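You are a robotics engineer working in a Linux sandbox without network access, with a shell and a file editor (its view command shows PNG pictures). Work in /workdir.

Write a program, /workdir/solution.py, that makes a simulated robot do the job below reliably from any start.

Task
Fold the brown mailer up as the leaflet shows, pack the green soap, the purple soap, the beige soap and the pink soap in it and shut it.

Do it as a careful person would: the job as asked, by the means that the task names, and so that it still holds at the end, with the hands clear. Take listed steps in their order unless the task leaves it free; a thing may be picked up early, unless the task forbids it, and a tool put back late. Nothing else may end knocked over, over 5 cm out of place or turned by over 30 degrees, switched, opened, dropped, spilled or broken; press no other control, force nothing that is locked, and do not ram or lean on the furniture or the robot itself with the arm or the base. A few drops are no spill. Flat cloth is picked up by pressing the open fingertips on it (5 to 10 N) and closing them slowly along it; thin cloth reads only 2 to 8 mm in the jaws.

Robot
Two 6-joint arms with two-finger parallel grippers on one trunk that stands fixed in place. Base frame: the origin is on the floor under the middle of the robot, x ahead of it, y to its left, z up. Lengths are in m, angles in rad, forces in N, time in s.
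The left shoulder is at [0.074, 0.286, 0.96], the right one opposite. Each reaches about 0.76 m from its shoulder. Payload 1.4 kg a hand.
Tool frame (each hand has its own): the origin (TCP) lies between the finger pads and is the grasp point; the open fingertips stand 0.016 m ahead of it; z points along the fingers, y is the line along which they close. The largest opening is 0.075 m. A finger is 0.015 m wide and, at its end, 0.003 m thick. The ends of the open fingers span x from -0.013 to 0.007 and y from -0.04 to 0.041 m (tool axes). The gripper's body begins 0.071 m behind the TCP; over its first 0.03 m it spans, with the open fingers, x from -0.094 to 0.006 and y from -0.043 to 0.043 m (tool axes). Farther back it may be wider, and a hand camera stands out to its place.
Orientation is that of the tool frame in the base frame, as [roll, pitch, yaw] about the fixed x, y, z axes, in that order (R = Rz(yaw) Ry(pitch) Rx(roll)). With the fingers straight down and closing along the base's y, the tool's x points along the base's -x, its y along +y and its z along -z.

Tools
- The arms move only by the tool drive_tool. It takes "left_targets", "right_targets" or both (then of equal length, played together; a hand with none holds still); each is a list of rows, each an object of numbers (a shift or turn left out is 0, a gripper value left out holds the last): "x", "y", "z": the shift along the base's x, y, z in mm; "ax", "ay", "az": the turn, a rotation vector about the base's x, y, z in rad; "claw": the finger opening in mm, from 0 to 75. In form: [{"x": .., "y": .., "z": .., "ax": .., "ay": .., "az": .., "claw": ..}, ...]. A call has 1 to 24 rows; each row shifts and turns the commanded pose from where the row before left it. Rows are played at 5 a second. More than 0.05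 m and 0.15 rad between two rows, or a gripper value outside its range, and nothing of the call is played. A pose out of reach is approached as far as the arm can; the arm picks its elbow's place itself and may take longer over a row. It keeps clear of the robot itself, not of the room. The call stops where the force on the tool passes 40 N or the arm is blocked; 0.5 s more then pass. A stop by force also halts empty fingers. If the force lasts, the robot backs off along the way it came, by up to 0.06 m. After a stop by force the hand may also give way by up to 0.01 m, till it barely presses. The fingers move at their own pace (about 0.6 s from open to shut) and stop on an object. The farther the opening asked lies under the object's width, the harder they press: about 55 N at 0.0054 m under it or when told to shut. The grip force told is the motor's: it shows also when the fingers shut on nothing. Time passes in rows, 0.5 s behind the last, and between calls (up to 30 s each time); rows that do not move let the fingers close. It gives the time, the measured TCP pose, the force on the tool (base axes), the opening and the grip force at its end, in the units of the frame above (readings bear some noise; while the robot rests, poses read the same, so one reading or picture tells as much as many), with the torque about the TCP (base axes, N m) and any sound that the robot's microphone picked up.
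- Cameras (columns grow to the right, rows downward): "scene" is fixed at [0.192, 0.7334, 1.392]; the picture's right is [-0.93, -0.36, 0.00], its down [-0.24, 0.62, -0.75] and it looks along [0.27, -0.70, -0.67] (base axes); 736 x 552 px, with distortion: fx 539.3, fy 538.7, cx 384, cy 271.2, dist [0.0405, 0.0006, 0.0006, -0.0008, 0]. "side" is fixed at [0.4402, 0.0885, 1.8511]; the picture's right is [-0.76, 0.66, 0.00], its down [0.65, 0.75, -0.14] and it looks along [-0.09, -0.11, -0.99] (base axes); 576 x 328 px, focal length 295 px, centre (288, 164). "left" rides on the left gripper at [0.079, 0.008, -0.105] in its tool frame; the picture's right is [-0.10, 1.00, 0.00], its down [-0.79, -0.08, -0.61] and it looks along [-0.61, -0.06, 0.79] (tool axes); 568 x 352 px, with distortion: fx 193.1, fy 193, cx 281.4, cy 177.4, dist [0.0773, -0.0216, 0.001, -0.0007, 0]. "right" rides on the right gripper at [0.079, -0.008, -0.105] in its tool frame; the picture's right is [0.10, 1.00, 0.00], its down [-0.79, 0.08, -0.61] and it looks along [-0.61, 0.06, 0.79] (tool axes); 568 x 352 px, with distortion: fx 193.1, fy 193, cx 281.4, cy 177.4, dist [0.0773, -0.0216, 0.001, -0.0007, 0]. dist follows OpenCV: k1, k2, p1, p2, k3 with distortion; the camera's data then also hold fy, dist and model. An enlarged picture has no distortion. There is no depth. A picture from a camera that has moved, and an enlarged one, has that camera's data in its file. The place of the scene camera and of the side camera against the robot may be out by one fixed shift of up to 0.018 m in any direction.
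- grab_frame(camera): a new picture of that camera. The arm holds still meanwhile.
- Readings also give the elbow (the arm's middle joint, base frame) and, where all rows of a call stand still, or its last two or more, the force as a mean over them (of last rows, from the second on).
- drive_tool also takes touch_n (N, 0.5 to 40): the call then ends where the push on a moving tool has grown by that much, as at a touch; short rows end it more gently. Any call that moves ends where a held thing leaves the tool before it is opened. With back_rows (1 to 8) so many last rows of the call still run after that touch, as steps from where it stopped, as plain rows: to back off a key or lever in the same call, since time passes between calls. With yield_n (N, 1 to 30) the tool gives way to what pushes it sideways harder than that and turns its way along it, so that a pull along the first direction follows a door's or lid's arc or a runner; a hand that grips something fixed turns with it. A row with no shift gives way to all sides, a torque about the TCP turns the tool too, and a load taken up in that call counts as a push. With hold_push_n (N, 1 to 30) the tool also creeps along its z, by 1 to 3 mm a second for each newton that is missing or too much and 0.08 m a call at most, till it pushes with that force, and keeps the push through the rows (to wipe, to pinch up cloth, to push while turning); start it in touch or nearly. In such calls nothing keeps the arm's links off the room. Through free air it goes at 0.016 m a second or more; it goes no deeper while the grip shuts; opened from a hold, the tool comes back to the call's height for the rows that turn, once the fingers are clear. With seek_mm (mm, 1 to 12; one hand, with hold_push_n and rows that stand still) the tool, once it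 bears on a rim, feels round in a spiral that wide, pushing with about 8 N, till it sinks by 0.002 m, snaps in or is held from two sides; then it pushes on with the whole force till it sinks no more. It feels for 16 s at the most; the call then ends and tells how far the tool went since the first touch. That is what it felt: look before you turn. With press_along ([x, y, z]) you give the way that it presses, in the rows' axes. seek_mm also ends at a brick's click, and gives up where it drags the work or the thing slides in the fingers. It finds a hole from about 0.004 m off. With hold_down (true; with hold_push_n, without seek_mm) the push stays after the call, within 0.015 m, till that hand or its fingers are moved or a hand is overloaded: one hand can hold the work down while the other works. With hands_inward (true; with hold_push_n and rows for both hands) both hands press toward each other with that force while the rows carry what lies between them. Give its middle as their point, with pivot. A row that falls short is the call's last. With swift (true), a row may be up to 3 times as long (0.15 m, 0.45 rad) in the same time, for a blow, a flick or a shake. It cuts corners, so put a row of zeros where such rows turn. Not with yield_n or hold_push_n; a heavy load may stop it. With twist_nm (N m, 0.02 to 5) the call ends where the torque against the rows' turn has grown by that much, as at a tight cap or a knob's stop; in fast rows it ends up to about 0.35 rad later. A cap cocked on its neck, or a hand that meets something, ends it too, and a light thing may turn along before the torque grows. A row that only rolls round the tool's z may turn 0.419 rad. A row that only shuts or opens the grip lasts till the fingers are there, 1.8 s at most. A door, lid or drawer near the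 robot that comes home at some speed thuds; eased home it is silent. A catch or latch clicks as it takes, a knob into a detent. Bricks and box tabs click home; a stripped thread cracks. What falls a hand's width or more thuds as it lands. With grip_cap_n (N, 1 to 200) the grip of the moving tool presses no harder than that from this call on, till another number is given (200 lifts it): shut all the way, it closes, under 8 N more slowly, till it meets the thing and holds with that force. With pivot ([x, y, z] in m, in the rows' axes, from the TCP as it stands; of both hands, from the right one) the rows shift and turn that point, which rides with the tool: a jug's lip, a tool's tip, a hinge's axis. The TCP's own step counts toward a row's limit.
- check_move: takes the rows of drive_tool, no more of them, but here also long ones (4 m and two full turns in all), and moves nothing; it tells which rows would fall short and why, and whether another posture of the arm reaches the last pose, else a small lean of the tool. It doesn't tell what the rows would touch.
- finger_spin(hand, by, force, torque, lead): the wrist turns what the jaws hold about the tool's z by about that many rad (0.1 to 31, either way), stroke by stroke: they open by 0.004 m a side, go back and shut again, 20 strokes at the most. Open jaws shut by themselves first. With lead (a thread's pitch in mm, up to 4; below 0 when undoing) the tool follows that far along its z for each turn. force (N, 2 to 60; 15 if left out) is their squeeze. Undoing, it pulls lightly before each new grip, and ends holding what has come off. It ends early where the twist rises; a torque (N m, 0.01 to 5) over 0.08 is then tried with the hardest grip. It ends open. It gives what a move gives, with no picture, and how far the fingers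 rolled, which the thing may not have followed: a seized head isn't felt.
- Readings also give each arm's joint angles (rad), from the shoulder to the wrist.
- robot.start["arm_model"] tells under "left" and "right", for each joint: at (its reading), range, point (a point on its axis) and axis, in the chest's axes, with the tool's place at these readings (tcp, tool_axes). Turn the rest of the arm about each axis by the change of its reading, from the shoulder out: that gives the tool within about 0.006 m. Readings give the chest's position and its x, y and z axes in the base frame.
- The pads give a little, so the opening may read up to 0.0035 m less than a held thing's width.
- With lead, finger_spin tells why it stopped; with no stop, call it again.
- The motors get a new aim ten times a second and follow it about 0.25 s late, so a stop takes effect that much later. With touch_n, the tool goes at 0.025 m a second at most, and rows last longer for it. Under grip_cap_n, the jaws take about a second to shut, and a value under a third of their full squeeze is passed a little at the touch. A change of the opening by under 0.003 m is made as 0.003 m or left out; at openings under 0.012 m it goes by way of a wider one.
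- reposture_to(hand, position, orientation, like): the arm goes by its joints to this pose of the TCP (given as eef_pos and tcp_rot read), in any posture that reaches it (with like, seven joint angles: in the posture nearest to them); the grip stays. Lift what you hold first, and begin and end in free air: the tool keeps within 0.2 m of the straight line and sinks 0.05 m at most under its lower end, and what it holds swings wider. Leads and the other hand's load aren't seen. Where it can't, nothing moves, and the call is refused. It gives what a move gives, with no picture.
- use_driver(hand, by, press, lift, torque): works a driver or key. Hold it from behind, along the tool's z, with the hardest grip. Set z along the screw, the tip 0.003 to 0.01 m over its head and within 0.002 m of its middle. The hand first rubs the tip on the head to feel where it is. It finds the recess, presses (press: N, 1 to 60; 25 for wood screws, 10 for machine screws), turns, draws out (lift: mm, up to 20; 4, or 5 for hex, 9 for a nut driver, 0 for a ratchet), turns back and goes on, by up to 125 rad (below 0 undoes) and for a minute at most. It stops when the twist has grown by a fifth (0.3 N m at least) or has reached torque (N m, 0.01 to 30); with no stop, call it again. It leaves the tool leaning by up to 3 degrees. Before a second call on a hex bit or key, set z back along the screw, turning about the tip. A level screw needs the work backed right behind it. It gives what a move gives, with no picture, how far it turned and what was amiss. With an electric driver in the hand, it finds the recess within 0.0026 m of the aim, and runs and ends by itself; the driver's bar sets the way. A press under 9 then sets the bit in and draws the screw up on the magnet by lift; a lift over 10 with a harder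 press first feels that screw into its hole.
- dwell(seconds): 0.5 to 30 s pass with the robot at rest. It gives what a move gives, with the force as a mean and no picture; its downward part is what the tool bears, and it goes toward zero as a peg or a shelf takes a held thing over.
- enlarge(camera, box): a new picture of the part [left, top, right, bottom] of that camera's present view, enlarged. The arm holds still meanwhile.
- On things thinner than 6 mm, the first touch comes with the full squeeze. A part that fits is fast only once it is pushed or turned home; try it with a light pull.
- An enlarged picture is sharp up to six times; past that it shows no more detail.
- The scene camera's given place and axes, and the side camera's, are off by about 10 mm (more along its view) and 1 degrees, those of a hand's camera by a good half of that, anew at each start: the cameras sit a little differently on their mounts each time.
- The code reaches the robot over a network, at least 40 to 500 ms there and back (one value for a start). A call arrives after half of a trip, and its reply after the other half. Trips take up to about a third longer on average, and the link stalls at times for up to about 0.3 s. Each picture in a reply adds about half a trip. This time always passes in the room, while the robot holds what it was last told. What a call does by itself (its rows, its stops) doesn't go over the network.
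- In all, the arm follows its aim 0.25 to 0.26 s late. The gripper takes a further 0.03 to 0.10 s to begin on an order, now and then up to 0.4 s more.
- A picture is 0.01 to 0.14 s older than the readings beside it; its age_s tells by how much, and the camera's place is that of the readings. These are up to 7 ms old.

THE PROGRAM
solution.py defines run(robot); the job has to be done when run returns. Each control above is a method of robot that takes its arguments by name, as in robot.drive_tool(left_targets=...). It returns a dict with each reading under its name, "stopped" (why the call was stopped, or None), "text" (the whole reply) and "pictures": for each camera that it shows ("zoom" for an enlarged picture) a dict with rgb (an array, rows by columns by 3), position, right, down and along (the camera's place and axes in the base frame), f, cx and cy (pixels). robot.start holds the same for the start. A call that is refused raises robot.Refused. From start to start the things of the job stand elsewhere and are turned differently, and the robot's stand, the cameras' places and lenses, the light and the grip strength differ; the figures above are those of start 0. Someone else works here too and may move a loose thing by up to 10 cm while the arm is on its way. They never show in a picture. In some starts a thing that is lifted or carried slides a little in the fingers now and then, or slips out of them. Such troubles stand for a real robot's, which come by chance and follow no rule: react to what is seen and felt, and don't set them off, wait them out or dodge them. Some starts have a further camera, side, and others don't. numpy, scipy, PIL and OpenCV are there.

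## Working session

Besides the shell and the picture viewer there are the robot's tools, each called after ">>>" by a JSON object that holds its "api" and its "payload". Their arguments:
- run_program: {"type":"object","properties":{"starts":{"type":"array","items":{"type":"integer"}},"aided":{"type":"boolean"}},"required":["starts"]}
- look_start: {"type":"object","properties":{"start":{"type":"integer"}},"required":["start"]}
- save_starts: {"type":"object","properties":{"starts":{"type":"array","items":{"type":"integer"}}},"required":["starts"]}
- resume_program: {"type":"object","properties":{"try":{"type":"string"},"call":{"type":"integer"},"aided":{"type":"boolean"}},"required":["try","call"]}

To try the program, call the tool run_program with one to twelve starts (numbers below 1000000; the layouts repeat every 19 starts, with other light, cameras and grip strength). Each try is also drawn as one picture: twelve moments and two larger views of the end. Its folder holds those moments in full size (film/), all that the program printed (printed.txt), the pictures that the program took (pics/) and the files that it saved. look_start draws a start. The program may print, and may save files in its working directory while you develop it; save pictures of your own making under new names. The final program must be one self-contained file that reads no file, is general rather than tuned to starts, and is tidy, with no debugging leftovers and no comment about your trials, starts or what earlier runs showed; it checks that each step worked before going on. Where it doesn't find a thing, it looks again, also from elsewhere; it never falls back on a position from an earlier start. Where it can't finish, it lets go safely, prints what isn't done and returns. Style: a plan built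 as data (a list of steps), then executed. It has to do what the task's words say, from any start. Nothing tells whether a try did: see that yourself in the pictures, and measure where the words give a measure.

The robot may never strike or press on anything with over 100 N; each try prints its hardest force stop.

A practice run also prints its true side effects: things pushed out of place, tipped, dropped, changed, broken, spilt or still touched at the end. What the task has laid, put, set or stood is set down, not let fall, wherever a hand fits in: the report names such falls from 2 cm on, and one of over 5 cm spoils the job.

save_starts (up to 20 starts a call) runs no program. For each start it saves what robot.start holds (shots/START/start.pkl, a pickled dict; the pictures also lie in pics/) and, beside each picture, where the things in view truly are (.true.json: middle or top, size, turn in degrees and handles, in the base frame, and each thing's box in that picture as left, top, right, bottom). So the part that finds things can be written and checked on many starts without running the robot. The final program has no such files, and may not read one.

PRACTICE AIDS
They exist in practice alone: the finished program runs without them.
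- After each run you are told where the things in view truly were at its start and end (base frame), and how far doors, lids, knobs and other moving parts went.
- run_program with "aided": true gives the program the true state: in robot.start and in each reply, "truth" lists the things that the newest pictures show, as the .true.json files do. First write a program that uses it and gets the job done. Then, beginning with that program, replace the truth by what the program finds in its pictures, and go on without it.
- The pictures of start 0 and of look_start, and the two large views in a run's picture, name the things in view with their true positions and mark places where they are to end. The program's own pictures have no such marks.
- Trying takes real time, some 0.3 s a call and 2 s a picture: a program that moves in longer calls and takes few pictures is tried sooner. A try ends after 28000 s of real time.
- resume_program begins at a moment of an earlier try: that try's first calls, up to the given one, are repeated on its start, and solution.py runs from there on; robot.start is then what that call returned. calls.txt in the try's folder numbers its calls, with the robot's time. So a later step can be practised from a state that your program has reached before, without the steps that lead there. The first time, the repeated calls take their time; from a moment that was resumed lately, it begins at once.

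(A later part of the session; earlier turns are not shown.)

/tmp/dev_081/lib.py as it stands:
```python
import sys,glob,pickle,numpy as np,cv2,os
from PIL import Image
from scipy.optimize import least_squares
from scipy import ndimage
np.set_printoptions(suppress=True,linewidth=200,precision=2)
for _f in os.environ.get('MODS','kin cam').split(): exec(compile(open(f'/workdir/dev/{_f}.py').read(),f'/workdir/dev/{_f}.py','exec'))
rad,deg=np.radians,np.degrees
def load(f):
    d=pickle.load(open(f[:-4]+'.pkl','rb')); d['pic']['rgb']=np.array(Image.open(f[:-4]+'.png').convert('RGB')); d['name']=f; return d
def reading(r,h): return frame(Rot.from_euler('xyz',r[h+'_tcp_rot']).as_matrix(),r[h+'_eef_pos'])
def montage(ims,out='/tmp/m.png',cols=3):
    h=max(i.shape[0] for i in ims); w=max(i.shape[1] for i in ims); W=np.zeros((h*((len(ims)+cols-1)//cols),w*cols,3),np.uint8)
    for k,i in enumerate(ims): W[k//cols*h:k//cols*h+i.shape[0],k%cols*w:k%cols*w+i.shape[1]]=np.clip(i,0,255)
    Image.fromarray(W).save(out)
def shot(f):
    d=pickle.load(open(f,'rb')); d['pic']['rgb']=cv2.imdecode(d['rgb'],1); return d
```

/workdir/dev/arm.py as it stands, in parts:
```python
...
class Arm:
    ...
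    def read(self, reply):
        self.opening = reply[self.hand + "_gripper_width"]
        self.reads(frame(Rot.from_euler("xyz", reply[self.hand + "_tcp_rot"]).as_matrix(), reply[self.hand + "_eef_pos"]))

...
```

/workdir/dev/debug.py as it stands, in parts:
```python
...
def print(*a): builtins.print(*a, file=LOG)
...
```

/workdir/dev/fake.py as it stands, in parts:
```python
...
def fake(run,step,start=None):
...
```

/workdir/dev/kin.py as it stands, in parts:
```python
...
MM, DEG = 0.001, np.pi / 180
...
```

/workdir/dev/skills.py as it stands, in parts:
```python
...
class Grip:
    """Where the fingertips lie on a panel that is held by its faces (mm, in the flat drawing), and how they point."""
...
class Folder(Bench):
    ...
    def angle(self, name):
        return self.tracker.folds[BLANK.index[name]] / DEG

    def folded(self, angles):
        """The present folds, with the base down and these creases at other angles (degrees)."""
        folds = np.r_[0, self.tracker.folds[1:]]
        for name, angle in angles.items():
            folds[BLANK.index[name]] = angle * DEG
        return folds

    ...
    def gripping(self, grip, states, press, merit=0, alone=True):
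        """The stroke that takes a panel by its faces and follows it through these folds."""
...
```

```bash
cd /workdir; sed -n 250,262p dev/skills.py; cat dev/bench.py
```

```text
    def bend(self, name, spots, angle, hold):
        """Push the named crease to the angle, at one of the spots, and let it spring back against the hand."""
        crease, before, frames = BLANK.index[name], self.tracker.folds.copy(), self.tracker.frames()
        height = spots[0].rim(frames)[0][2] - TABLE
        start = self.folded({name: (before[crease] + (height < LOWEST_RIM) * (LIFTED_RIM - height) / norm(spots[0].lever(frames, crease))) / DEG})
        keys = np.linspace(start, self.folded({name: angle}), 2 + int((angle - start[crease] / DEG) / 30))

        def perform(work):
            self.arrive(work)
            self.set_against(work)
            self.probe(work.arm, f'set miss{work.arm.miss() / MM}')
            arm, spot, rest = work.arm, work.stroke.about, set_by(before, keys[-1], HELD_SHARE)


# ---------------------------------------------------------------- choosing hands and postures

TURNS = np.array([rot(EZ * way) @ rot(EY * tilt) @ rot(EZ * roll) @ axes(-EZ, -EX)
                  for tilt in np.arange(0, 73, 12) * DEG
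                  for way in np.arange(0, 360 if tilt else 1, 22.5) * DEG
                  for roll in np.arange(0, 360, 22.5) * DEG])
SIDE_OF = {"left": 1, "right": -1}
PARKED = {hand: frame(axes([0.25, 0.1 * side, -1], -EX), (0.34, 0.47 * side, 0.96)) for hand, side in SIDE_OF.items()}
LINE_OF_SIGHT, WATCH_OPENING = unit([-0.34, 0, 1]), 70 * MM
VIEWPOINTS = np.array([(0.25, 0.55, -0.8), (0.5, 0.4, -0.75), (0, 0.75, -0.65)])
TRUNK_ROOM = 27 * MM
TIP_MIDDLE = np.array([0.5, 0, 16]) * MM
GRIP_LEAVE, GRIP_OPENING, CARD_GRIP, HOLDING_PUSH = 42 * MM, 16 * MM, 200, 12


def finger_corners(depth):
    """Corners of the shut fingers, at their end and depth behind it, from the middle of their end."""
    return np.array([[x, side * (1.65 * MM + 0.176 * d), -d] for d in (0, depth)
                     for x in (5.5 * MM, -5.5 * MM - 0.92 * d) for side in (1, -1)])


def finger_reach(turns, way, depth):
    """How far the last stretch of the shut fingers reaches along the way, beyond the middle of their end."""
    return (np.swapaxes(turns @ finger_corners(depth).T, -1, -2) * way[..., None, :]).sum(-1).max(-1)


def touching(turns, point, way, depth=0):
    """Tool poses whose shut fingers end at the point and reach just as far along the way as it lies."""
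    return frame(turns, point - turns @ TIP_MIDDLE - way * finger_reach(turns, way, depth)[..., None])


def straddling(across, inward, most, step=5):
    """Turns of a hand that closes along across, with its fingers within an angle of inward."""
    return np.array([rot(across * lean) @ axes(inward, np.cross(across, inward) * flip)
                     for lean in np.arange(-most, most + 1, step) * DEG for flip in (1, -1)])


def without(cloud, points, radius=0.02):
    return cloud[cKDTree(np.reshape(points, (-1, 3))).query(cloud)[0] > radius]


class Stroke(NamedTuple):
    """A motion of one hand that can be made with the hand turned in many ways."""

    course: Callable    # turns -> the key poses, from the one that it waits in, and how well each turn suits
    turns: np.ndarray
    scenes: list        # for each key pose, the points of the mailer that are to be kept clear of
    openings: list
    about: object = None
    press: float = 0    # how hard the hand bears down
    alone: int = 0      # how many key poses are passed before the other hand comes
    takes: object = NOTHING     # the middle of the loose thing that it picks up


class Job(NamedTuple):
    """Something to be done by the best of several strokes, while the other hand may have a job that holds the mailer."""

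    strokes: list
    perform: Callable   # takes the choice
    bends: tuple = ()   # the creases that it may change
    hold: object = None


class Choice(NamedTuple):
    score: float
    arm: Arm
    stroke: Stroke
    turn: np.ndarray

    def poses(self):
        return np.array(self.stroke.course(self.turn)[0])

    def cloud(self, first=0):
        arm, poses, openings = self.arm, self.poses()[first:], self.stroke.openings[first:]
        return arm_cloud(arm, np.array([*poses, arm.placed(arm.strained(arm.solve(poses[-1]), self.stroke.press))]), [*openings, openings[-1]])


class Way(NamedTuple):
    score: float
    job: Job
    work: Choice
    hold: Choice


class Bench(Driver):
    """Both arms at the table, with what is known of the things on it."""

    def __init__(self, robot):
        super().__init__(robot)
        self.tracker = Tracker(self.arms)
        self.fixed, self.tray, self.edge = NOTHING, None, None
        self.soaps, self.packed, self.clicks = dict.fromkeys(SOAP_TINTS), set(), dict.fromkeys(SIDES, 0)
        self.squeezed = None    # the side whose rolled wall was last felt between the fingers
        self.swung = set()      # the creases that may have changed since the last survey
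        self.tried = {hand: [] for hand in HANDS}   # the postures in which this step was tried

    @property
    def things(self):
        """Points on all that is on the table besides the mailer and what is in it."""
        loose = [apply(pose, SOAP_SKIN[::3]) for name, pose in self.soaps.items() if pose is not None and name not in self.packed]
        if self.tray is not None and all(pose is None for pose in self.soaps.values()):
            loose = [thinned(MAP[self.tray], 10 * MM) + 0.025 * EZ]
        return np.vstack([self.fixed, *loose])

    def sight(self, arm):
        return Sight(arm, self.shoot(arm), self.other(arm))

    def look(self, arm):
        """Check on the mailer with one camera, shortly before that hand touches it."""
        sight = self.sight(arm)
        before = apply(inv(self.tracker.box()) @ arm.pose(), TIP)
        self.tracker.update([sight])
        if self.tracker.share < 0.35 or norm(apply(inv(self.tracker.box()) @ arm.pose(), TIP) - before) > 0.02:
            raise Trouble("the mailer isn't where it was")
        return sight

    def watching(self, target, way, distance):
        """The stroke that holds the hand's camera where it sees the target along this way."""
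        cloud = self.mailer_cloud()

        def course(turns):
            rays = turns @ LINE_OF_SIGHT
            pose = frame(turns, target - distance * rays - turns @ MOUNTS["left"][:3, 3])
            room = cKDTree(cloud).query(apply(pose, TIP), distance_upper_bound=0.07)[0]
            return [pose] * 2, 12 * (rays @ way - 1) + 2 * (turns[..., 0] @ EZ) - 10 * distance + 2 - 9 * (room < 0.06)
        return Stroke(course, TURNS, [cloud] * 2, [WATCH_OPENING] * 2)

    def watch(self, arms, target, way, distance=0.28):
        """Of these arms, take the one that gets there best to where it sees the target; gives that arm."""
        strokes = [self.watching(target, unit(way), distance + more) for more in (0, 0.06)]
        choices = [self.best(arm, strokes, self.body(self.other(arm)) if self.other(arm).holds else NOTHING) for arm in arms if not arm.load]
        choice = max(filter(None, choices), key=lambda choice: choice.score, default=None)
        if choice and norm(choice.poses()[0][:3, 3] - choice.arm.aim[:3, 3]) > 0.02:
            self.travel(choice.arm, choice.poses()[0], WATCH_OPENING)
        return choice.arm if choice else arms[0]

    def watch_mailer(self, arm, way):
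        cloud = self.mailer_cloud()
        return self.watch([arm], (cloud.min(0) + cloud.max(0)) / 2, way * [1, -SIDE_OF[arm.hand], 1])

    def make_out(self, arms):
        """Look at the mailer with these hands' cameras, from other sides if it isn't made out."""
        for way, least in zip(VIEWPOINTS, (0.84, 0.8, 0.7)):
            for arm in sorted(arms, key=lambda arm: norm(arm.aim[:3, 3] - self.tracker.box()[:3, 3])):
                self.watch_mailer(arm, way)
            if self.tracker.update([self.sight(arm) for arm in arms], sorted(self.swung), least):
                return
            self.swung.update([BASE, *np.nonzero(self.tracker.folds > 10 * DEG)[0]])
            self.tracker.doubt(10 * MM, self.swung, 4 * DEG)
        raise Trouble("the mailer can't be made out")

    def survey(self):
        self.let_go()
        self.make_out(list(self.arms.values()))
        self.swung.clear()
        self.tracker.rivals = []

    def mailer_cloud(self, folds=None):
        return BLANK.cloud(self.tracker.frames(folds))

    def swept(self, stroke):
        """Where the mailer's panels go in a stroke."""
        return np.vstack([NOTHING, without(thinned(np.vstack(stroke.scenes), 4 * MM), self.mailer_cloud(), 8 * MM)])

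    def body(self, arm):
        return arm_cloud(arm, np.array([arm.pose(), arm.placed(arm.order)]), arm.opening)

    @staticmethod
    def roomy(arm, stroke, poses, qs, some, clouds, other):
        """Those of some turns in which the stroke stays clear, and how clear. The robot itself goes by where the hands are told to be."""
        room = np.full(len(some), 2.5)
        for k, (opening, cloud) in enumerate(zip(stroke.openings, clouds)):
            if len(some):
                order = arm.strained(qs[k, some], stroke.press * (k > 0))
                room = np.minimum(room, trunk_gap(apply(chain(arm.hand, order)[0], shape(opening).hull)).min(1) / TRUNK_ROOM)
                room = np.minimum(room, clearance(arm, poses[k, some], opening, cloud))
                if stroke.press and k == len(clouds) - 1:
                    room = np.minimum(room, clearance(arm, arm.placed(order), opening, other, floor=0))
                some, room = some[room >= 1], room[room >= 1]
        return some, room

    def best(self, arm, strokes, other=NOTHING):
        """The best way for this arm to make one of the strokes, clear of all things and the other arm's cloud."""
        found = None
        for stroke in strokes:
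            poses, merit = stroke.course(stroke.turns)
            poses = np.array(poses)
            qs = arm.solve(poses)
            free = leeway(qs).min(0)
            score = merit + 2.5 * np.minimum(free, 0.3) - 0.1 * norm(qs[0] - arm.q)
            for q in self.tried[arm.hand]:
                score -= 0.7 * np.exp(-norm(qs[1] - q) ** 2 / 0.1)
            ranked = [i for i in np.argsort(-score) if free[i] > 0.07 and merit[i] > -5]
            things = without(self.things, stroke.takes, 0.036)
            clouds = [np.vstack([scene, things, NOTHING if k < stroke.alone else other]) for k, scene in enumerate(stroke.scenes)]
            for k in range(0, len(ranked), 64):
                some = np.array(ranked[k:k + 64])
                if found and score[some[0]] + 1.5 < found.score:
                    break
                some, room = self.roomy(arm, stroke, poses, qs, some, clouds, other)
                for i, total in zip(some, score[some] + room - 1):
                    if not found or total > found.score:
                        found = Choice(total, arm, stroke, stroke.turns[i])
        return found

    def way_to(self, arm, goal, opening):
        return route(arm, goal, min(opening, arm.claw), np.vstack([self.mailer_cloud(), self.things]), self.body(self.other(arm)))

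    def travel(self, arm, goal, opening):
        """Take the hand to the goal through free air; the other hand makes way if it has to."""
        try:
            way = self.way_to(arm, goal, opening)
        except Trouble:
            if self.other(arm).holds:
                raise
            self.park(self.other(arm))
            way = self.way_to(arm, goal, opening)
        arm.claw, before = min(opening, arm.claw), arm.q
        self.move(arm, way + way[-1:], pace=0.03, claws=[arm.claw] * len(way) + [opening])
        arm.learn_lags(before)

    def park(self, arm):
        self.move(arm, self.way_to(arm, PARKED[arm.hand], arm.claw), pace=0.035)

    def clear_for(self, choice):
        """Take the other hand away, if it is idle and near the stroke."""
        other, busy = self.other(choice.arm), np.vstack([choice.cloud(), self.swept(choice.stroke)])
        if not other.holds and clearance(other, other.pose()[None], other.claw, busy, False)[0] < 0.03:
            self.park(other)

    def arrive(self, choice):
        """Bring the hand to where its stroke begins, by what its camera sees there."""
        arm = choice.arm
        self.travel(arm, choice.poses()[0], choice.stroke.openings[0])
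        self.look(arm)
        self.move(arm, choice.poses()[0], settle=1, within=2 * MM)
        arm.lead = np.zeros(3)

    def let_go(self):
        """Take the hands that are at work away from it, the holding one last."""
        for arm in sorted(self.arms.values(), key=lambda arm: arm.holds):
            if arm.lead is not None:
                self.release(arm)

    def ease(self, arm):
        """Let the crease that the hand keeps bent spring back slowly; a sudden start would tip the mailer over."""
        (crease, rest), arm.bent = arm.bent, None
        hinge, way = (each[crease] for each in BLANK.hinges(self.tracker.frames()))
        poses = [about(hinge, way, angle) @ arm.pose() for angle in np.linspace(0, rest - self.tracker.folds[crease], 6)[1:]]
        self.tracker.folds[crease] = rest
        self.tracker.doubt(3 * MM, [crease])
        self.move(arm, poses, np.outer(np.linspace(0.9, 0.2, 5), arm.force), pace=0.008)

    def release(self, arm):
        """Stop pushing, open the fingers if they hold card, and draw them back."""
        if arm.bent:
            self.ease(arm)
        self.move(arm, arm.pose())
        if arm.opening > arm.claw + 0.5 * MM and not arm.load:
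            self.set_claw(arm, arm.opening + GRIP_OPENING)
        self.leave(arm, backed(arm.aim, GRIP_LEAVE))

    def leave(self, arm, poses, **options):
        self.move(arm, poses, **options)
        arm.lead = arm.anchor = None
        self.tracker.doubt(2 * MM)

    def grasp(self, choice):
        """Close the hand on the card; the light mailer falls in with it."""
        arm = choice.arm
        self.arrive(choice)
        self.move(arm, choice.poses()[1], pace=0.008, settle=1)
        self.set_claw(arm, 0, grip_cap_n=CARD_GRIP)
        self.tracker.doubt(2 * MM)
        if not 0.6 * MM < arm.opening < 3.5 * MM:
            raise Trouble("the fingers missed the card")

    def plan(self, job):
        """The best hand and posture for the job and for its hold, or None."""
        pairs, holds = [], job.hold.strokes if job.hold else []
        for arm in self.arms.values():
            for stroke in job.strokes:
                work = self.best(arm, [stroke])
                hold = work and holds and self.best(self.other(arm), holds, np.vstack([work.cloud(), self.swept(stroke)]))
                if work and holds and not hold:
                    fingers = shape(0).skin[shape(0).skin[:, 2] > -0.04]
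                    hold = self.best(self.other(arm), holds, np.vstack([*apply(work.poses(), fingers), self.swept(stroke)]))
                    work = hold and self.best(arm, [stroke], hold.cloud(hold.stroke.alone))
                if work:
                    pairs.append(Way(work.score + (0.5 * hold.score if hold else 0), job, work, hold))
        return max(pairs, key=lambda way: way.score, default=None)

    def do(self, way):
        self.swung.update(way.job.bends)
        for choice in filter(None, (way.work, way.hold)):
            self.tried[choice.arm.hand].append(choice.arm.solve(choice.poses()[1]))
        if way.hold:
            self.swung.update(way.job.hold.bends)
            self.clear_for(way.hold)
            way.job.hold.perform(way.hold)
            way.hold.arm.anchor = apply(way.hold.arm.reading, TIP)
        self.clear_for(way.work)
        way.job.perform(way.work)
```

```bash
cd /workdir; cat dev/fake.py dev/dryall.sh dev/dry.py dev/step.sh; cat dev/blank.py
```

```text
# offline dry run: perfect arms, folds follow the first guess
import sys,os,time; sys.path.insert(0,'/workdir/dev'); os.environ.setdefault('MODS','kin cam blank body arm track table bench skills place pack plan')
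from lib import *
import copy,json,traceback
np.set_printoptions(precision=1)
def truth(s):
    t={}
    for f in glob.glob(f'/workdir/shots/{s}/**/*.true.json',recursive=True): t.update({x['name']:x for x in json.load(open(f))['things']})
    return t
class R:
    class Refused(Exception): pass
class Fake(Packer):
    quiet=False; robot=R; log=''
    def play(self,arm,orders,claws,**o):
        arm.order=orders[-1]; arm.claw=float(np.clip(np.ravel(claws)[-1],0,0.075)); arm.opening=max(arm.claw,0.0017)+0.007*(o.get('grip_cap_n')==SOAP_GRIP or bool(arm.load))+0.004*(abs(arm.claw-0.003)<1e-6)
        q=arm.solve(arm.aim); arm.q=q-arm.give(q,arm.order); arm.reading=chain(arm.hand,arm.q)[0]
        self.rows=getattr(self,'rows',0)+len(orders)+5; self.heard=['click']*2
    def call(self,*a,**k): return {}
    def probe(self,*a): pass
    note=probe
    def look(self,arm): return self.sight(arm)
    def sight(self,arm):
        class S: hidden=np.zeros(1)
        return S
    def note_soaps(self,sight,name):
        if self.soaps[name] is None:
            for n in SOAP_TINTS: self.soaps[n]=frame(rot(EZ*self.true[n]['yaw']*DEG),self.true[n]['centre'])
        if np.all(np.abs(apply(inv(self.tracker.box()),self.soaps[name][:3,3])[:2])<(0.055,0.04)): self.packed.add(name)
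    def expect(self,folds,creases,slid=0):
        folds=folds.copy(); wings=[]
        for c in creases:
            if c in [LID] and self.tracker.folds[c]+0.1<folds[c]<80*DEG: folds[c]*=1.15
            if c==BACK and self.tracker.folds[c]+0.1<folds[c]<60*DEG: folds[c]-=5*DEG
        super().expect(folds,creases,slid)
    def do(self,way):
        c=way.work; nm=way.job.perform.__qualname__.split('.')[1]; self.log+=nm[0].upper() if c.arm.hand=='left' else nm[0]
        super().do(way)
        if 'carry' in way.job.perform.__qualname__: self.log+='(%d,%d,%d)'%tuple(np.round(self.tracker.place*[100,100,1/DEG]))
        if self.tracker.folds[FRONT]>70*DEG: self.tracker.folds[FRONT]=max(self.tracker.folds[FRONT],85*DEG)
import lib; lib.fit_soap=lambda sight,name,pose,spread:(pose,1)
def fake(run,step,start=None):
    s=pickle.load(open(sorted(glob.glob(f'/workdir/runs/{run}'+('*' if start is None else f'_start{start}')))[0]+f'/state{step:02d}.pkl','rb'))
    b=Fake.__new__(Fake); b.heard=[]; b.arms={h:Arm.__new__(Arm) for h in HANDS}; b.tracker=Tracker.__new__(Tracker); b.tracker.arms=b.arms
    for h,a in b.arms.items():
        a.bent=a.load=a.lead=a.anchor=None; a.__dict__.update({k:v for k,v in s['arms'][h].items() if k!='holds'})
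        if a.load: a.load=Load(*a.load)
    b.tracker.locked=np.zeros(17,bool); b.tracker.rivals=[]; b.tracker.update=lambda *a: True; b.tracker.__dict__.update(s['tracker']); b.tracker.adopt(b.tracker.state)
    b.squeezed=None; b.swung=set(); b.tried={h:[] for h in HANDS}; b.fixed,b.tray,b.soaps,b.packed,b.clicks,b.edge=NOTHING,None,dict.fromkeys(SOAP_TINTS),set(),dict.fromkeys(SIDES,0),0.2; b.__dict__.update(s['bench'])
    b.true=truth((start if start is not None else 11)%19); return b
def layout(s):
    b=fake('055',6); t=b.true=truth(s); m=t['brown mailer']; b.tracker.locked[:]=False; b.tracker.folds[:]=0; b.tracker.place[:]=*m['centre'][:2],m['yaw']*DEG
    so=[t[n] for n in SOAP_TINTS]; mid=np.mean([s['centre'] for s in so],0); yaw=np.angle(np.mean([np.exp(1j*s['yaw']*DEG) for s in so]))
    b.tray=(np.abs((MAP-mid)@rot(EZ*yaw))[...,:2]<(0.088,0.083)).all(-1); c=b.mailer_cloud(); b.edge=c[:,0].min()
    leaf=pickle.load(open('/workdir/dev/leaflets.pkl','rb'))[s]
    b.fixed=np.vstack([leaf,rim_of(b.tray)+0.008*EZ])
    for h,a in b.arms.items(): a.aim=frame(axes(-EZ,-EX),(0.4,0.2*SIDE_OF[h],1.0)); b.play(a,[a.solve(a.aim)],0.07)
    return b
def once(act):
    def f(b):
        if b.stuck: raise Trouble('again')
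        try: act(b)
        except OutOfReach: b.stuck=1; raise
    return f
Fake.stuck=0
def dry(b,first=1,last=99):
    import io,contextlib
    for k,step in list(enumerate(PLAN))[first:last]:
        b.log=''; t0=time.time(); o=io.StringIO()
        with contextlib.redirect_stdout(o): ok=carry_out(b,step._replace(act=once(step.act)))
        tr=set(l.split(': ')[-1] for l in o.getvalue().splitlines() if 'slid' not in l)
        print(f'{k}'+b.log+(f' ({time.time()-t0:.0f}s)' if time.time()-t0>20 else '')+(f' !{tr}' if tr else ''),end=' ',flush=True)
        if not ok: print('FAILED',step.what,b.tracker.place*[100,100,1/DEG]); return False
    print('ok'); return True
def why(b,strokes,other=None):
    for st in strokes:
        poses,merit=st.course(st.turns); poses=np.array(poses); ok=np.nonzero(merit>-5)[0]
        if len(ok)>600: ok=ok[np.argsort(-merit[ok])[:600]]
        poses=poses[:,ok]; o=f'{getattr(st.about,"point",getattr(st.about,"tips",np.zeros(3)))[:2]/MM} n{len(ok)}'
        for arm in b.arms.values():
            free=leeway(arm.solve(poses)).min(0)>0.07
            tr=np.min([trunk_gap(apply(chain(arm.hand,arm.strained(arm.solve(p),st.press*(k>0)))[0],shape(o).hull)).min(1) for k,(p,o) in enumerate(zip(poses,st.openings))],0)>TRUNK_ROOM
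            cl=np.array([clearance(arm,at,op,np.vstack([sc,b.things]+([] if other is None else [other]))) for at,op,sc in zip(poses,st.openings,st.scenes)])
            m=free&tr
            o+=f' | {arm.hand[0]} reach{free.sum()} +trunk{m.sum()} clear{(cl.min(0)>=1).sum()} best{cl.min(0).max():.1f} both{(m&(cl.min(0)>=1)).sum()}'+(f' {cl[:,m][:,cl[:,m].min(0).argmax()]}' if m.any() else '')
        print(o)
#!/bin/bash
cd /workdir; export OMP_NUM_THREADS=1 OPENBLAS_NUM_THREADS=1; rm -f /tmp/dry_*.txt
echo "$@" | tr ' ' '\n' | xargs -P2 -I{} sh -c 'timeout 900 python3 dev/dry.py {} > /tmp/dry_{}.txt 2>&1'
for s in "$@"; do cat /tmp/dry_$s.txt; done
exec(open('/workdir/dev/fake.py').read())
for s in map(int,sys.argv[1:]):
    print(f'L{s}: ',end=''); dry(layout(s))
#!/bin/bash
# step.sh run_start step [notes]
f=/workdir/runs/${1%_*}_start${1#*_}/log.txt
awk -v k=$2 '/^==/{p=($2==k)} p' $f | { [ -n "$3" ] && cat || grep -v " : "; } | sed 's/  */ /g; s/\[ /[/g; s/ real[0-9]* cpu[0-9]*.*//' | cut -c1-190



# ---------------------------------------------------------------- the mailer

HALF_CARD = 1 * MM
SIDES = {"right": 1, "left": -1}
ENDS = {"back": 1, "front": -1}
SLOT = [(79.1, 17.8), (83.3, 17.8), (83.3, 41.5), (79.1, 41.5)]


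def mirrored(half):
    """A panel's outline from its half at x > 0."""
    return half + [(-x, y) for x, y in half[::-1]]


def cut_panels():
    """The flat blank in mm, x to its right, y to its lid: name -> (parent, crease point, outward way, outline).
    The base has a crease against the table, about which it rises when the lid outweighs it."""
    arc = np.linspace(0, np.pi / 2, 6)
    notch = [(11 * np.cos(a), -108.3 + 11 * np.sin(a)) for a in arc[:-1]]
    corner = [(49.8 + 23 * np.cos(a), 241.6 + 23 * np.sin(a)) for a in arc]
    panels = {
        "base": (None, (0, 56.2), (0, -1), mirrored([(87.1, -56.2), (87.1, 56.2)])),
        "front wall": ("base", (0, -56.2), (0, -1), mirrored([(84, -56.2), (84, -108.3)] + notch)),
        "back wall": ("base", (0, 56.2), (0, 1), mirrored([(84, 56.2), (84, 108.3)])),
        "lid": ("back wall", (0, 108.3), (0, 1), mirrored([(76.8, 108.3), (76.8, 217.6)])),
        "tuck flap": ("lid", (0, 217.6), (0, 1), mirrored([(72.8, 217.6)] + corner)),
    }
    ear = [(84, 58.8), (132, 58.8), (136, 62.8), (136, 90.8), (112, 104.8), (84, 106.3)]
    wing = [(76.8, 110.8), (84, 112.3), (91, 115.7), (98, 122.1), (105.8, 131.5), (113.7, 144.4), (120.7, 157.3),
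            (120.7, 196.8), (76.8, 212.1)]
    inner = [(145.5, 53.6), (195.3, 50.5), (195.3, 40.5), (197.7, 38.5), (197.7, 21), (195.3, 19)]
    for side, s in SIDES.items():
        def add(name, parent, half, both=False, end=1):
            points = half + [(x, -y) for x, y in half[::-1]] if both else half
            panels[f"{side} {name}"] = (parent, (s * half[0][0], 0), (s, 0), [(s * x, end * y) for x, y in points])
        for end, e in ENDS.items():
            add(f"{end} ear", f"{end} wall", ear, end=e)
        add("outer wall", "base", [(87.1, 57), (139.5, 57)], True)
        add("wall top", f"{side} outer wall", [(139.5, 54), (145.5, 53.6)], True)
        add("inner wall", f"{side} wall top", inner, True)
        add("wing", "lid", wing)
    return panels


class Blank:
    """The blank's shape: its panels and creases, with points on the panels' rims and faces."""

    def __init__(self):
        panels = cut_panels()
        self.names = list(panels)
        self.index = {name: i for i, name in enumerate(self.names)}
        self.parent = [self.index.get(p[0], -2) for p in panels.values()]
        self.crease = np.array([[*p[1], 0] for p in panels.values()]) * MM
        self.outward = np.array([[*p[2], 0] for p in panels.values()], float)
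        self.axis = np.cross(self.outward, EZ)
        self.carries = np.eye(len(panels), dtype=bool)
        for i, parent in list(enumerate(self.parent))[1:]:
            self.carries[:, i] |= self.carries[:, parent]
        self.outline = [np.array([[x, y, 0] for x, y in p[3]]) * MM for p in panels.values()]
        slots = [np.array([[s * x, e * y, 0] for x, y in SLOT]) * MM for s in (1, -1) for e in (1, -1)]
        self.map = np.full((1200, 1200), -1, np.int16)
        rim = []
        for i, outline in list(enumerate(self.outline)) + [(-1, slot) for slot in slots]:
            cv2.fillPoly(self.map, [np.round((outline[:, :2] * 2000 + 600) * 16).astype(np.int32)], i, shift=4)
            after = np.roll(outline, -1, 0)
            turn = np.sign(np.cross(outline, after)[:, 2].sum() * (i + 0.5))
            for a, b in zip(outline, after):
                count = int(norm(b - a) / (4 * MM) + 0.3)
                rim += [(a + (k + 0.5) / count * (b - a), np.cross(unit(b - a), EZ) * turn, max(i, 0)) for k in range(count)]
        self.points, self.normals, self.owner = map(np.array, zip(*rim))
        self.beyond = self.panel_at(self.points + self.normals * 0.9 * MM)
        self.at_root = self.beyond == np.take(self.parent, self.owner)
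        self.hinged = np.bincount(self.owner, self.at_root) * 4 * MM
        rims = [np.vstack([np.linspace(a, b, 1 + int(norm(b - a) / 0.02), endpoint=False) for a, b in zip(outline, np.roll(outline, -1, 0))])
                for outline in self.outline]
        self.rim, self.rim_ends = np.vstack(rims), np.cumsum([len(rim) for rim in rims])[:-1]
        self.rim_owner = np.repeat(np.arange(len(rims)), [len(rim) for rim in rims])
        grid = np.stack(np.meshgrid(np.arange(-200, 201, 8), np.arange(-108, 270, 8), [0]), -1).reshape(-1, 3) * MM
        self.face = grid[self.panel_at(grid) >= 0]
        self.skin = np.vstack([self.points, self.face])
        self.skin_owner = np.r_[self.owner, self.panel_at(self.face)]

    def panel_at(self, flat):
        cell = np.clip(np.round(flat[..., :2] * 2000 + 600), 0, 1199).astype(int)
        return self.map[cell[..., 1], cell[..., 0]]

    def frames(self, pose, angles):
        """For each panel, the motion from the flat drawing to its place."""
        R = rot(self.axis * angles[:, None])
        out = frame(R, self.crease - turned(R, self.crease))
        out[0] = pose @ out[0]
        for i in range(1, len(out)):
            out[i] = out[self.parent[i]] @ out[i]
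        return out

    def hinges(self, frames):
        """A point on each crease, and each crease's direction."""
        return turned(frames[:, :3, :3], self.crease) + frames[:, :3, 3], turned(frames[:, :3, :3], self.axis)

    def cloud(self, frames):
        T = frames[self.skin_owner]
        return turned(T[:, :3, :3], self.skin) + T[:, :3, 3]


BLANK = Blank()
BASE, FRONT, BACK, LID, FLAP = range(5)
LEAST_TILT = 10 * DEG
```

```bash
cd /workdir; grep -n "^==" runs/081_start11/log.txt | tail -12 | cut -c1-200; grep -n "^==" runs/081_start0/log.txt | tail -8 | cut -c1-200; cat dev/place.py; cat dev/body.py | sed -n 1,80p
```

```text
344:== 16 s20 c734 t1265 real2344 cpu59 packing the beige soap
352:== 16 s21 c756 t1297 real2391 cpu61 packing the beige soap
358:== 16 s22 c765 t1307 real2410 cpu61 packing the beige soap
364:== 16 s23 c777 t1320 real2435 cpu61 packing the beige soap
369:== 17 s24 c788 t1336 real2462 cpu62 packing the pink soap
376:== 18 s25 c810 t1373 real2515 cpu64 folding the right wing
402:== 19 s26 c871 t1488 real2722 cpu69 folding the left wing
424:== 20 s27 c911 t1548 real2849 cpu71 folding the tuck flap
436:== 20 s28 c944 t1605 real2968 cpu76 folding the tuck flap
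461:== 21 s29 c1007 t1730 real3213 cpu87 folding the lid
470:== 22 s30 c1047 t1835 real3375 cpu93 folding the lid
483:== 23 s31 c1090 end
396:== 18 s27 c873 t1339 real2414 cpu69 folding the right wing
422:== 19 s28 c935 t1445 real2633 cpu75 folding the left wing
444:== 20 s29 c974 t1498 real2738 cpu77 folding the tuck flap
454:== 20 s30 c1005 t1547 real2830 cpu82 folding the tuck flap
475:== 20 s31 c1047 t1618 real3027 cpu88 folding the tuck flap
500:== 20 s32 c1113 t1738 real3293 cpu98 folding the tuck flap
505:== 20 s33 c1126 t1762 real3320 cpu101 folding the tuck flap
519:== 20 s34 c1158 end


# ---------------------------------------------------------------- where the work is done

OVERVIEWS = [((0.31, 0.2, 1.0), 5), ((0.36, 0.14, 1.03), 20), ((0.3, 0.33, 1.01), 8), ((0.4, 0.25, 1.0), 12)]
STRIDE = np.array([0.02, 0.02, 10 * DEG])
STRIDES = np.argwhere(np.ones((21, 35, 25))) - (10, 17, 12)
SLIDING_ROOM, FETCHING, TABLE_FRICTION = 18 * MM, 2.5, 0.35


class Worker(Folder):
    """Finds the things, and takes the mailer to where the hands can do each job."""

    def overview(self, place, tilt):
        for arm in self.arms.values():
            goal = frame(rot(-EY * tilt * DEG) @ axes(-EZ, -EX), np.multiply(place, [1, SIDE_OF[arm.hand], 1]))
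            self.move(arm, goal, pace=0.03, claws=WATCH_OPENING)
        return [self.sight(arm) for arm in self.arms.values()]

    def calibrate(self):
        """Find where each hand's camera sits, from how it sees the fingers."""
        self.restart()
        for arm in self.arms.values():
            for x, y, z in ((0.4, 0.24, 0.93), (0.34, 0.3, 0.9), (0.35, 0.15, 0.92)):
                self.move(arm, frame(axes(-EZ, -EX), (x, y * SIDE_OF[arm.hand], z)), pace=0.03)
                shots = []
                for opening in (0.075, 0.05, 0.025):
                    self.set_claw(arm, opening)
                    shots.append((self.shoot(arm), arm.opening))
                arm.mount, share = find_mount(MOUNTS[arm.hand], shots)
                if share > 0.6:
                    break
            else:
                raise Trouble(f"the {arm.hand} camera doesn't show its fingers")

    def explore(self):
        """Find the blank, the table's edge in front of it, the leaflet and the tray."""
        self.calibrate()
        for place, tilt in OVERVIEWS:
            near = self.overview(place, tilt)
            (_, *self.tracker.place[:]), k = max((find_blank(sight), k) for k, sight in enumerate(near))
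            if self.tracker.update([near[k]]):
                self.tracker.update([self.sight(self.watch_mailer(near[1 - k].arm, VIEWPOINTS[0]))])
                far = self.overview((0.47, 0.2, 0.98), 28)
                self.tray, self.edge = find_tray(near + far), self.mailer_cloud()[:, 0].min()
                if self.tray.any():
                    self.fixed = np.vstack([find_leaflet(far, self.edge), rim_of(self.tray) + 8 * MM * EZ])
                    return
        raise Trouble("the blank or the tray is nowhere to be seen")

    def room_at(self, places):
        """How far the mailer would be from other things, the trunk and the table's edge at these places."""
        motions = frame(rot(places[:, 2:] * EZ), places * [1, 1, 0] + (TABLE + MM) * EZ).astype(np.float32)
        rim = apply(inv(self.tracker.box()), self.mailer_cloud()[:len(BLANK.points):4])
        gaps = cKDTree(self.things).query(MAP[:, :, None] + np.outer(np.arange(9) * 0.02, EZ), distance_upper_bound=0.1)[0]
        gaps[..., 0] = np.minimum(gaps[..., 0], MAP_CELL * (ndimage.distance_transform_edt(~self.tray) - ndimage.distance_transform_edt(self.tray)))
        room = apply(motions, BLANK.outline[0])[..., 0].min(1) - self.edge + SLIDING_ROOM
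        for points in apply(motions, rim).swapaxes(0, 1):
            cells = np.clip(np.round((points - MAP[0, 0]) / (MAP_CELL, MAP_CELL, 0.02)), 0, np.array(gaps.shape) - 1).astype(int)
            room = np.minimum.reduce([room, gaps[tuple(cells.T)], trunk_gap(points)])
        return room

    def handles(self):
        """The grips by which the mailer can be carried."""
        if self.angle("front wall") > 60:
            return FRONT_GRIPS
        return [grip for side in SIDES for grip in EAR_GRIPS[side] if self.angle(f"{side} back ear") > 60]

    def sites(self, station):
        """Ways along which the mailer can be slid, to ever less handy places; the empty way leaves it where it is."""
        cells = STRIDES if self.handles() else STRIDES[STRIDES[:, 2] == 0]
        room, strides = self.room_at(self.tracker.place + cells * STRIDE), norm(cells)
        cells = cells[room >= np.minimum(room[strides == 0] + MM * (strides - 2), SLIDING_ROOM)]
        places, here, tree = self.tracker.place + cells * STRIDE, norm(cells).argmin(), cKDTree(cells)
        far, came = dijkstra(tree.sparse_distance_matrix(tree, 1.8, output_type="coo_matrix"), indices=here, return_predecessors=True)
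        cost = 0.2 * far + FETCHING * (far > 0) + (0 if station is None else norm((places - station) / STRIDE))
        for _ in range(40):
            way = [cost.argmin()]
            if cost[way[0]] == np.inf:
                return
            cost[(norm(cells - cells[way[0]]) < 1.9) & ((far > 0) | (way[0] == here))] = np.inf
            while way[0] != here:
                way.insert(0, came[way[0]])
            yield places[way[1:]]

    def site_for(self, jobs, station):
        """The way to the handiest place at which one of the jobs can be done, and how it is done there."""
        here = self.tracker.place.copy()
        for places in self.sites(station):
            self.tracker.place[:] = [here, *places][-1]
            way = next(filter(None, map(self.plan, filter(None, (make() for make in jobs)))), None)
            self.tracker.place[:] = here
            if way:
                return places, way
        raise OutOfReach("the hands can't get at it")

    def carrying(self, hold, places):
        """A hold on the mailer that goes on to take it through these places."""
        motions = [on_table(*place) @ inv(self.tracker.box()) for place in places]

        def course(turns):
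            poses, merit = hold.course(turns)
            return [*poses, *(motion @ poses[-1] for motion in motions)], merit
        return hold._replace(course=course, scenes=hold.scenes + [NOTHING] * len(places), openings=hold.openings + hold.openings[-1:] * len(places))

    def carry(self, places):
        """Slide the mailer along the places, as far as one hand can take it."""
        def perform(work):
            hold.perform(work)
            arm, motions = work.arm, np.array([on_table(*place) for place in places[:count]]) @ inv(self.tracker.box())
            poses = np.array([arm.aim, *(motions @ arm.aim)])
            drags = TABLE_FRICTION * work.stroke.press * unit(np.diff(apply(poses, TIP), axis=0))
            self.move(arm, poses, arm.force + np.vstack([drags[:1], drags]), settle=3, within=4 * MM)
            self.probe(arm, f'carried miss{arm.miss() / MM}')
            self.tracker.place[:] = places[count - 1] + arm.miss() * [1, 1, 0]
            self.expect(self.tracker.folds, [], 6 * MM)
        for hold in filter(None, (self.handles() and self.grip(self.handles(), 3), self.press(BASE_PRESSES[:3], 9))):
            for count in range(len(places), 0, -1):
                if way := self.plan(Job([self.carrying(stroke, places[:count]) for stroke in hold.strokes], perform, hold.bends)):
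                    return self.do(way)
        raise OutOfReach("no hand can move the mailer")

    def work(self, station, *jobs):
        """Do the first of the jobs that can be done, near the station; the mailer is slid there first."""
        for carried in range(7):
            places, way = self.site_for(jobs, station if carried < 4 else None)
            if not len(places):
                return self.do(way)
            self.carry(places)
            self.survey()
        raise Trouble("the mailer doesn't come to where it is wanted")

    def fold(self, station, *jobs):
        """Do one of the jobs and see what came of it; a mailer that has tipped onto its lid is righted instead."""
        self.work(station, *((self.righting, lambda: self.back_wall("back wall")) if self.tracker.folds[BASE] else jobs))
        self.survey()


# ---------------------------------------------------------------- the room that an arm takes up

GRID_START, GRID_END, CELL = np.array([-140, 0, -250]), np.array([160, 120, 62]), 2
PAD_Z, PAD_THICKNESS = np.array([-48, -12, 19]), np.array([22.5, 7.45, 1.97])
BALL = np.array([[x, y, z] for x in (-1, 0, 1) for y in (-1, 0, 1) for z in (-1, 0, 1) if x or y or z], float)
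LINK_RADII = np.repeat([72, 57], [6, 3]) * MM


class Shape:
    """The hand at one opening (mm), as a grid of distances and as points on its skin."""

    def __init__(self, opening):
        x, y, z = np.ogrid[tuple(slice(a, b, CELL) for a, b in zip(GRID_START, GRID_END))]
        half, deep = opening / 2, (x >= -94) & (x <= 6)
        solid = ((x <= 6) & (x >= -5 - 0.92 * (16 - z)) & (z <= 16) & (z >= -56) & (y >= half - 1)
                 & (y <= half + np.interp(z, PAD_Z, PAD_THICKNESS)))
        solid |= deep & (z >= -80) & (z <= -48) & (y <= half + 33)
        solid |= deep & (z >= -94) & (z <= -70) & (y <= 44)
        solid |= (np.hypot(x + 44, y) <= 30) & (z <= -90) & (z >= -200)
        solid |= (x >= -94) & (x <= 80) & (np.hypot(y, z + 116) <= 18)
        solid |= np.hypot(np.hypot(x - 87, y - 6), z + 120) <= 26
        gap = np.minimum(ndimage.distance_transform_edt(~solid) * CELL, 40) * MM
        wanted = np.clip(np.hypot(np.hypot(x, y - half), z - 16), 20, 80) * 0.1 * MM
        self.gap, self.share = gap.astype(np.float16), (gap / wanted).astype(np.float16)
        self.share[gap >= 40 * MM] = 5
        cells = np.argwhere(solid & ~ndimage.binary_erosion(solid))
        skin = (cells * CELL + GRID_START) * MM
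        skin = np.vstack([skin, skin * [1, -1, 1]])
        self.skin = thinned(skin, 10 * MM)
        self.hull = thinned(skin[ConvexHull(skin).vertices], 4 * MM)
        self.hull_wanted = wanted[tuple(self.cells(self.hull).T)]
        self.behind_tips = self.hull[:, 2] < 0

    @staticmethod
    def cells(points):
        p = points * np.float32(1 / MM / CELL)
        p[..., 1] = np.abs(p[..., 1])
        return np.clip(p + np.float32(0.5 - GRID_START / CELL), 0, (GRID_END - GRID_START) // CELL - 1).astype(np.int16)


@functools.cache
def shape_at(opening):
    return Shape(opening)


def shape(opening):
    return shape_at(4 * round(opening / MM / 4))


def thinned(points, cell):
    return points[np.unique(np.round(points / cell), axis=0, return_index=True)[1]]


def link_balls(hand, q):
    """The middles of balls that cover the arm from its elbow to its wrist."""
    _, p, ways = chain(hand, q)
    elbow, wrist, last = p[..., 2, :], p[..., 3, :], p[..., 4, :]
    along = [elbow + t * (wrist - elbow) for t in np.linspace(0, 1, 6)]
    motor = [wrist + t * (last - wrist) + ahead * ways[..., 4, :] for t, ahead in ((0.3, 0.04), (0.8, 0.06), (1, 0))]
    return np.stack(along + motor, -2)


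def trunk_gap(p):
    bar = np.hypot(np.maximum(p[..., 0] - 0.15, 0), np.maximum(p[..., 2] - 0.855, 0))
    column = np.hypot(p[..., 0] - 0.06, np.abs(p[..., 1]) - 0.3) - 0.065
    return np.minimum(np.minimum(bar, column), p[..., 0] - 0.06)


def clearance(arm, poses, opening, cloud, working=True, floor=TABLE):
    """How clear the arm is of the cloud, the table and the trunk at each pose: in m or, for a working hand,
    as a multiple of a margin that dwindles toward the fingertips."""
    hand = shape(opening)
    grid, wanted, margin = (hand.share, hand.hull_wanted, 8 * MM) if working else (hand.gap, 1, 1)
    hull = apply(poses, hand.hull)
    height = np.where(hand.behind_tips | (not working), hull[..., 2] - floor, 1)
    least = (np.minimum(height, trunk_gap(hull)) / wanted).min(1)
    balls = link_balls(arm.hand, arm.solve(poses))
    links = np.hstack([cKDTree(cloud).query(balls, distance_upper_bound=0.1)[0] - LINK_RADII, trunk_gap(balls[:, -3:]) - 0.038])
```

```bash
cd /workdir; cat > /tmp/f1.py <<'E'
exec(open('/workdir/dev/fake.py').read())
for st,name in ((27,'wings up'),(25,'wings flat')):
  b=fake('081',st,11); print(name,b.tracker.place*[100,100,1/DEG],b.tracker.folds/DEG)
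  for place in ((0.41,0.05,-90),(0.42,0.08,-60),(0.42,0.08,-35),(0.44,0.05,-10),(0.38,0.05,-90),(0.45,0.1,-90)):
    b.tracker.place[:]=np.array(place)*[1,1,DEG]
    o=f'{place}: '
    for x,y in ((50,240),(35,250),(20,252),(0,245)):
      best=0
      for ang in (90,100,110,120,130):
        sts=[b.gripping(Grip(s*x,y,(-s,-1),55),np.linspace(b.tracker.folds,b.folded({'tuck flap':ang,'lid':b.angle('lid')-LEAN}),3),5) for s in (1,-1) for LEAN in (8,)]
        c=[b.best(a,sts) for a in b.arms.values()]
        c=[k for k in c if k]
        if not c: break
        k=max(c,key=lambda k:k.score); best=(ang,k.arm.hand[0],round(np.degrees(np.arctan2(k.turn[0,2],-k.turn[1,2]))))
      o+=f' {x},{y}:{best}'
    print(o,flush=True)
E
time python3 /tmp/f1.py
```

```text
wings up [ 41.4   6.3 -83.9] [ 0.  89.5 90.  -0.9  1.8 89.5 89.5 89.5 83.5 96.2 87.7 89.5 89.5 89.5 83.5 96.2 88. ]
(0.41, 0.05, -90):  50,240:(90, 'r', -37) 35,250:(90, 'r', -40) 20,252:(90, 'r', -43) 0,245:(100, 'r', -34)
(0.42, 0.08, -60):  50,240:(90, 'l', 23) 35,250:(90, 'l', 26) 20,252:(90, 'l', 29) 0,245:(100, 'l', 11)
(0.42, 0.08, -35):  50,240:(90, 'l', 38) 35,250:(90, 'l', 41) 20,252:(100, 'l', 26) 0,245:(100, 'l', 26)
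(0.44, 0.05, -10):  50,240:(90, 'r', 59) 35,250:(100, 'l', 53) 20,252:(100, 'l', 53) 0,245:(100, 'l', 53)
(0.38, 0.05, -90):  50,240:(90, 'r', -28) 35,250:(90, 'r', -34) 20,252:(90, 'r', -34) 0,245:(90, 'r', -37)
(0.45, 0.1, -90):  50,240:(90, 'l', 23) 35,250:(100, 'r', -49) 20,252:(100, 'r', -52) 0,245:(100, 'r', -55)
wings flat [ 41.1   7.8 -44.3] [ 0.  89.5 90.  -0.9  1.7 89.5 89.5 89.5 83.5 96.2  0.5 89.5 89.5 89.5 83.5 96.2  0.4]
(0.41, 0.05, -90):  50,240:(100, 'r', -85) 35,250:(110, 'r', -91) 20,252:(110, 'r', -91) 0,245:(100, 'r', -34)
(0.42, 0.08, -60):  50,240:(90, 'l', 23) 35,250:(90, 'l', 26) 20,252:(90, 'l', 29) 0,245:(100, 'l', 11)
(0.42, 0.08, -35):  50,240:(90, 'l', 38) 35,250:(90, 'l', 41) 20,252:(100, 'l', 26) 0,245:(100, 'l', 26)
(0.44, 0.05, -10):  50,240:(110, 'r', 80) 35,250:(120, 'r', 83) 20,252:(120, 'r', 83) 0,245:(110, 'r', 74)
(0.38, 0.05, -90):  50,240:(90, 'r', -31) 35,250:(90, 'r', -34) 20,252:(90, 'r', -37) 0,245:(90, 'r', -40)
(0.45, 0.1, -90):  50,240:(110, 'r', -76) 35,250:(110, 'r', -82) 20,252:(120, 'r', -82) 0,245:(110, 'r', -67)
real	0m7.369s
user	0m5.430s
sys	0m0.341s
```

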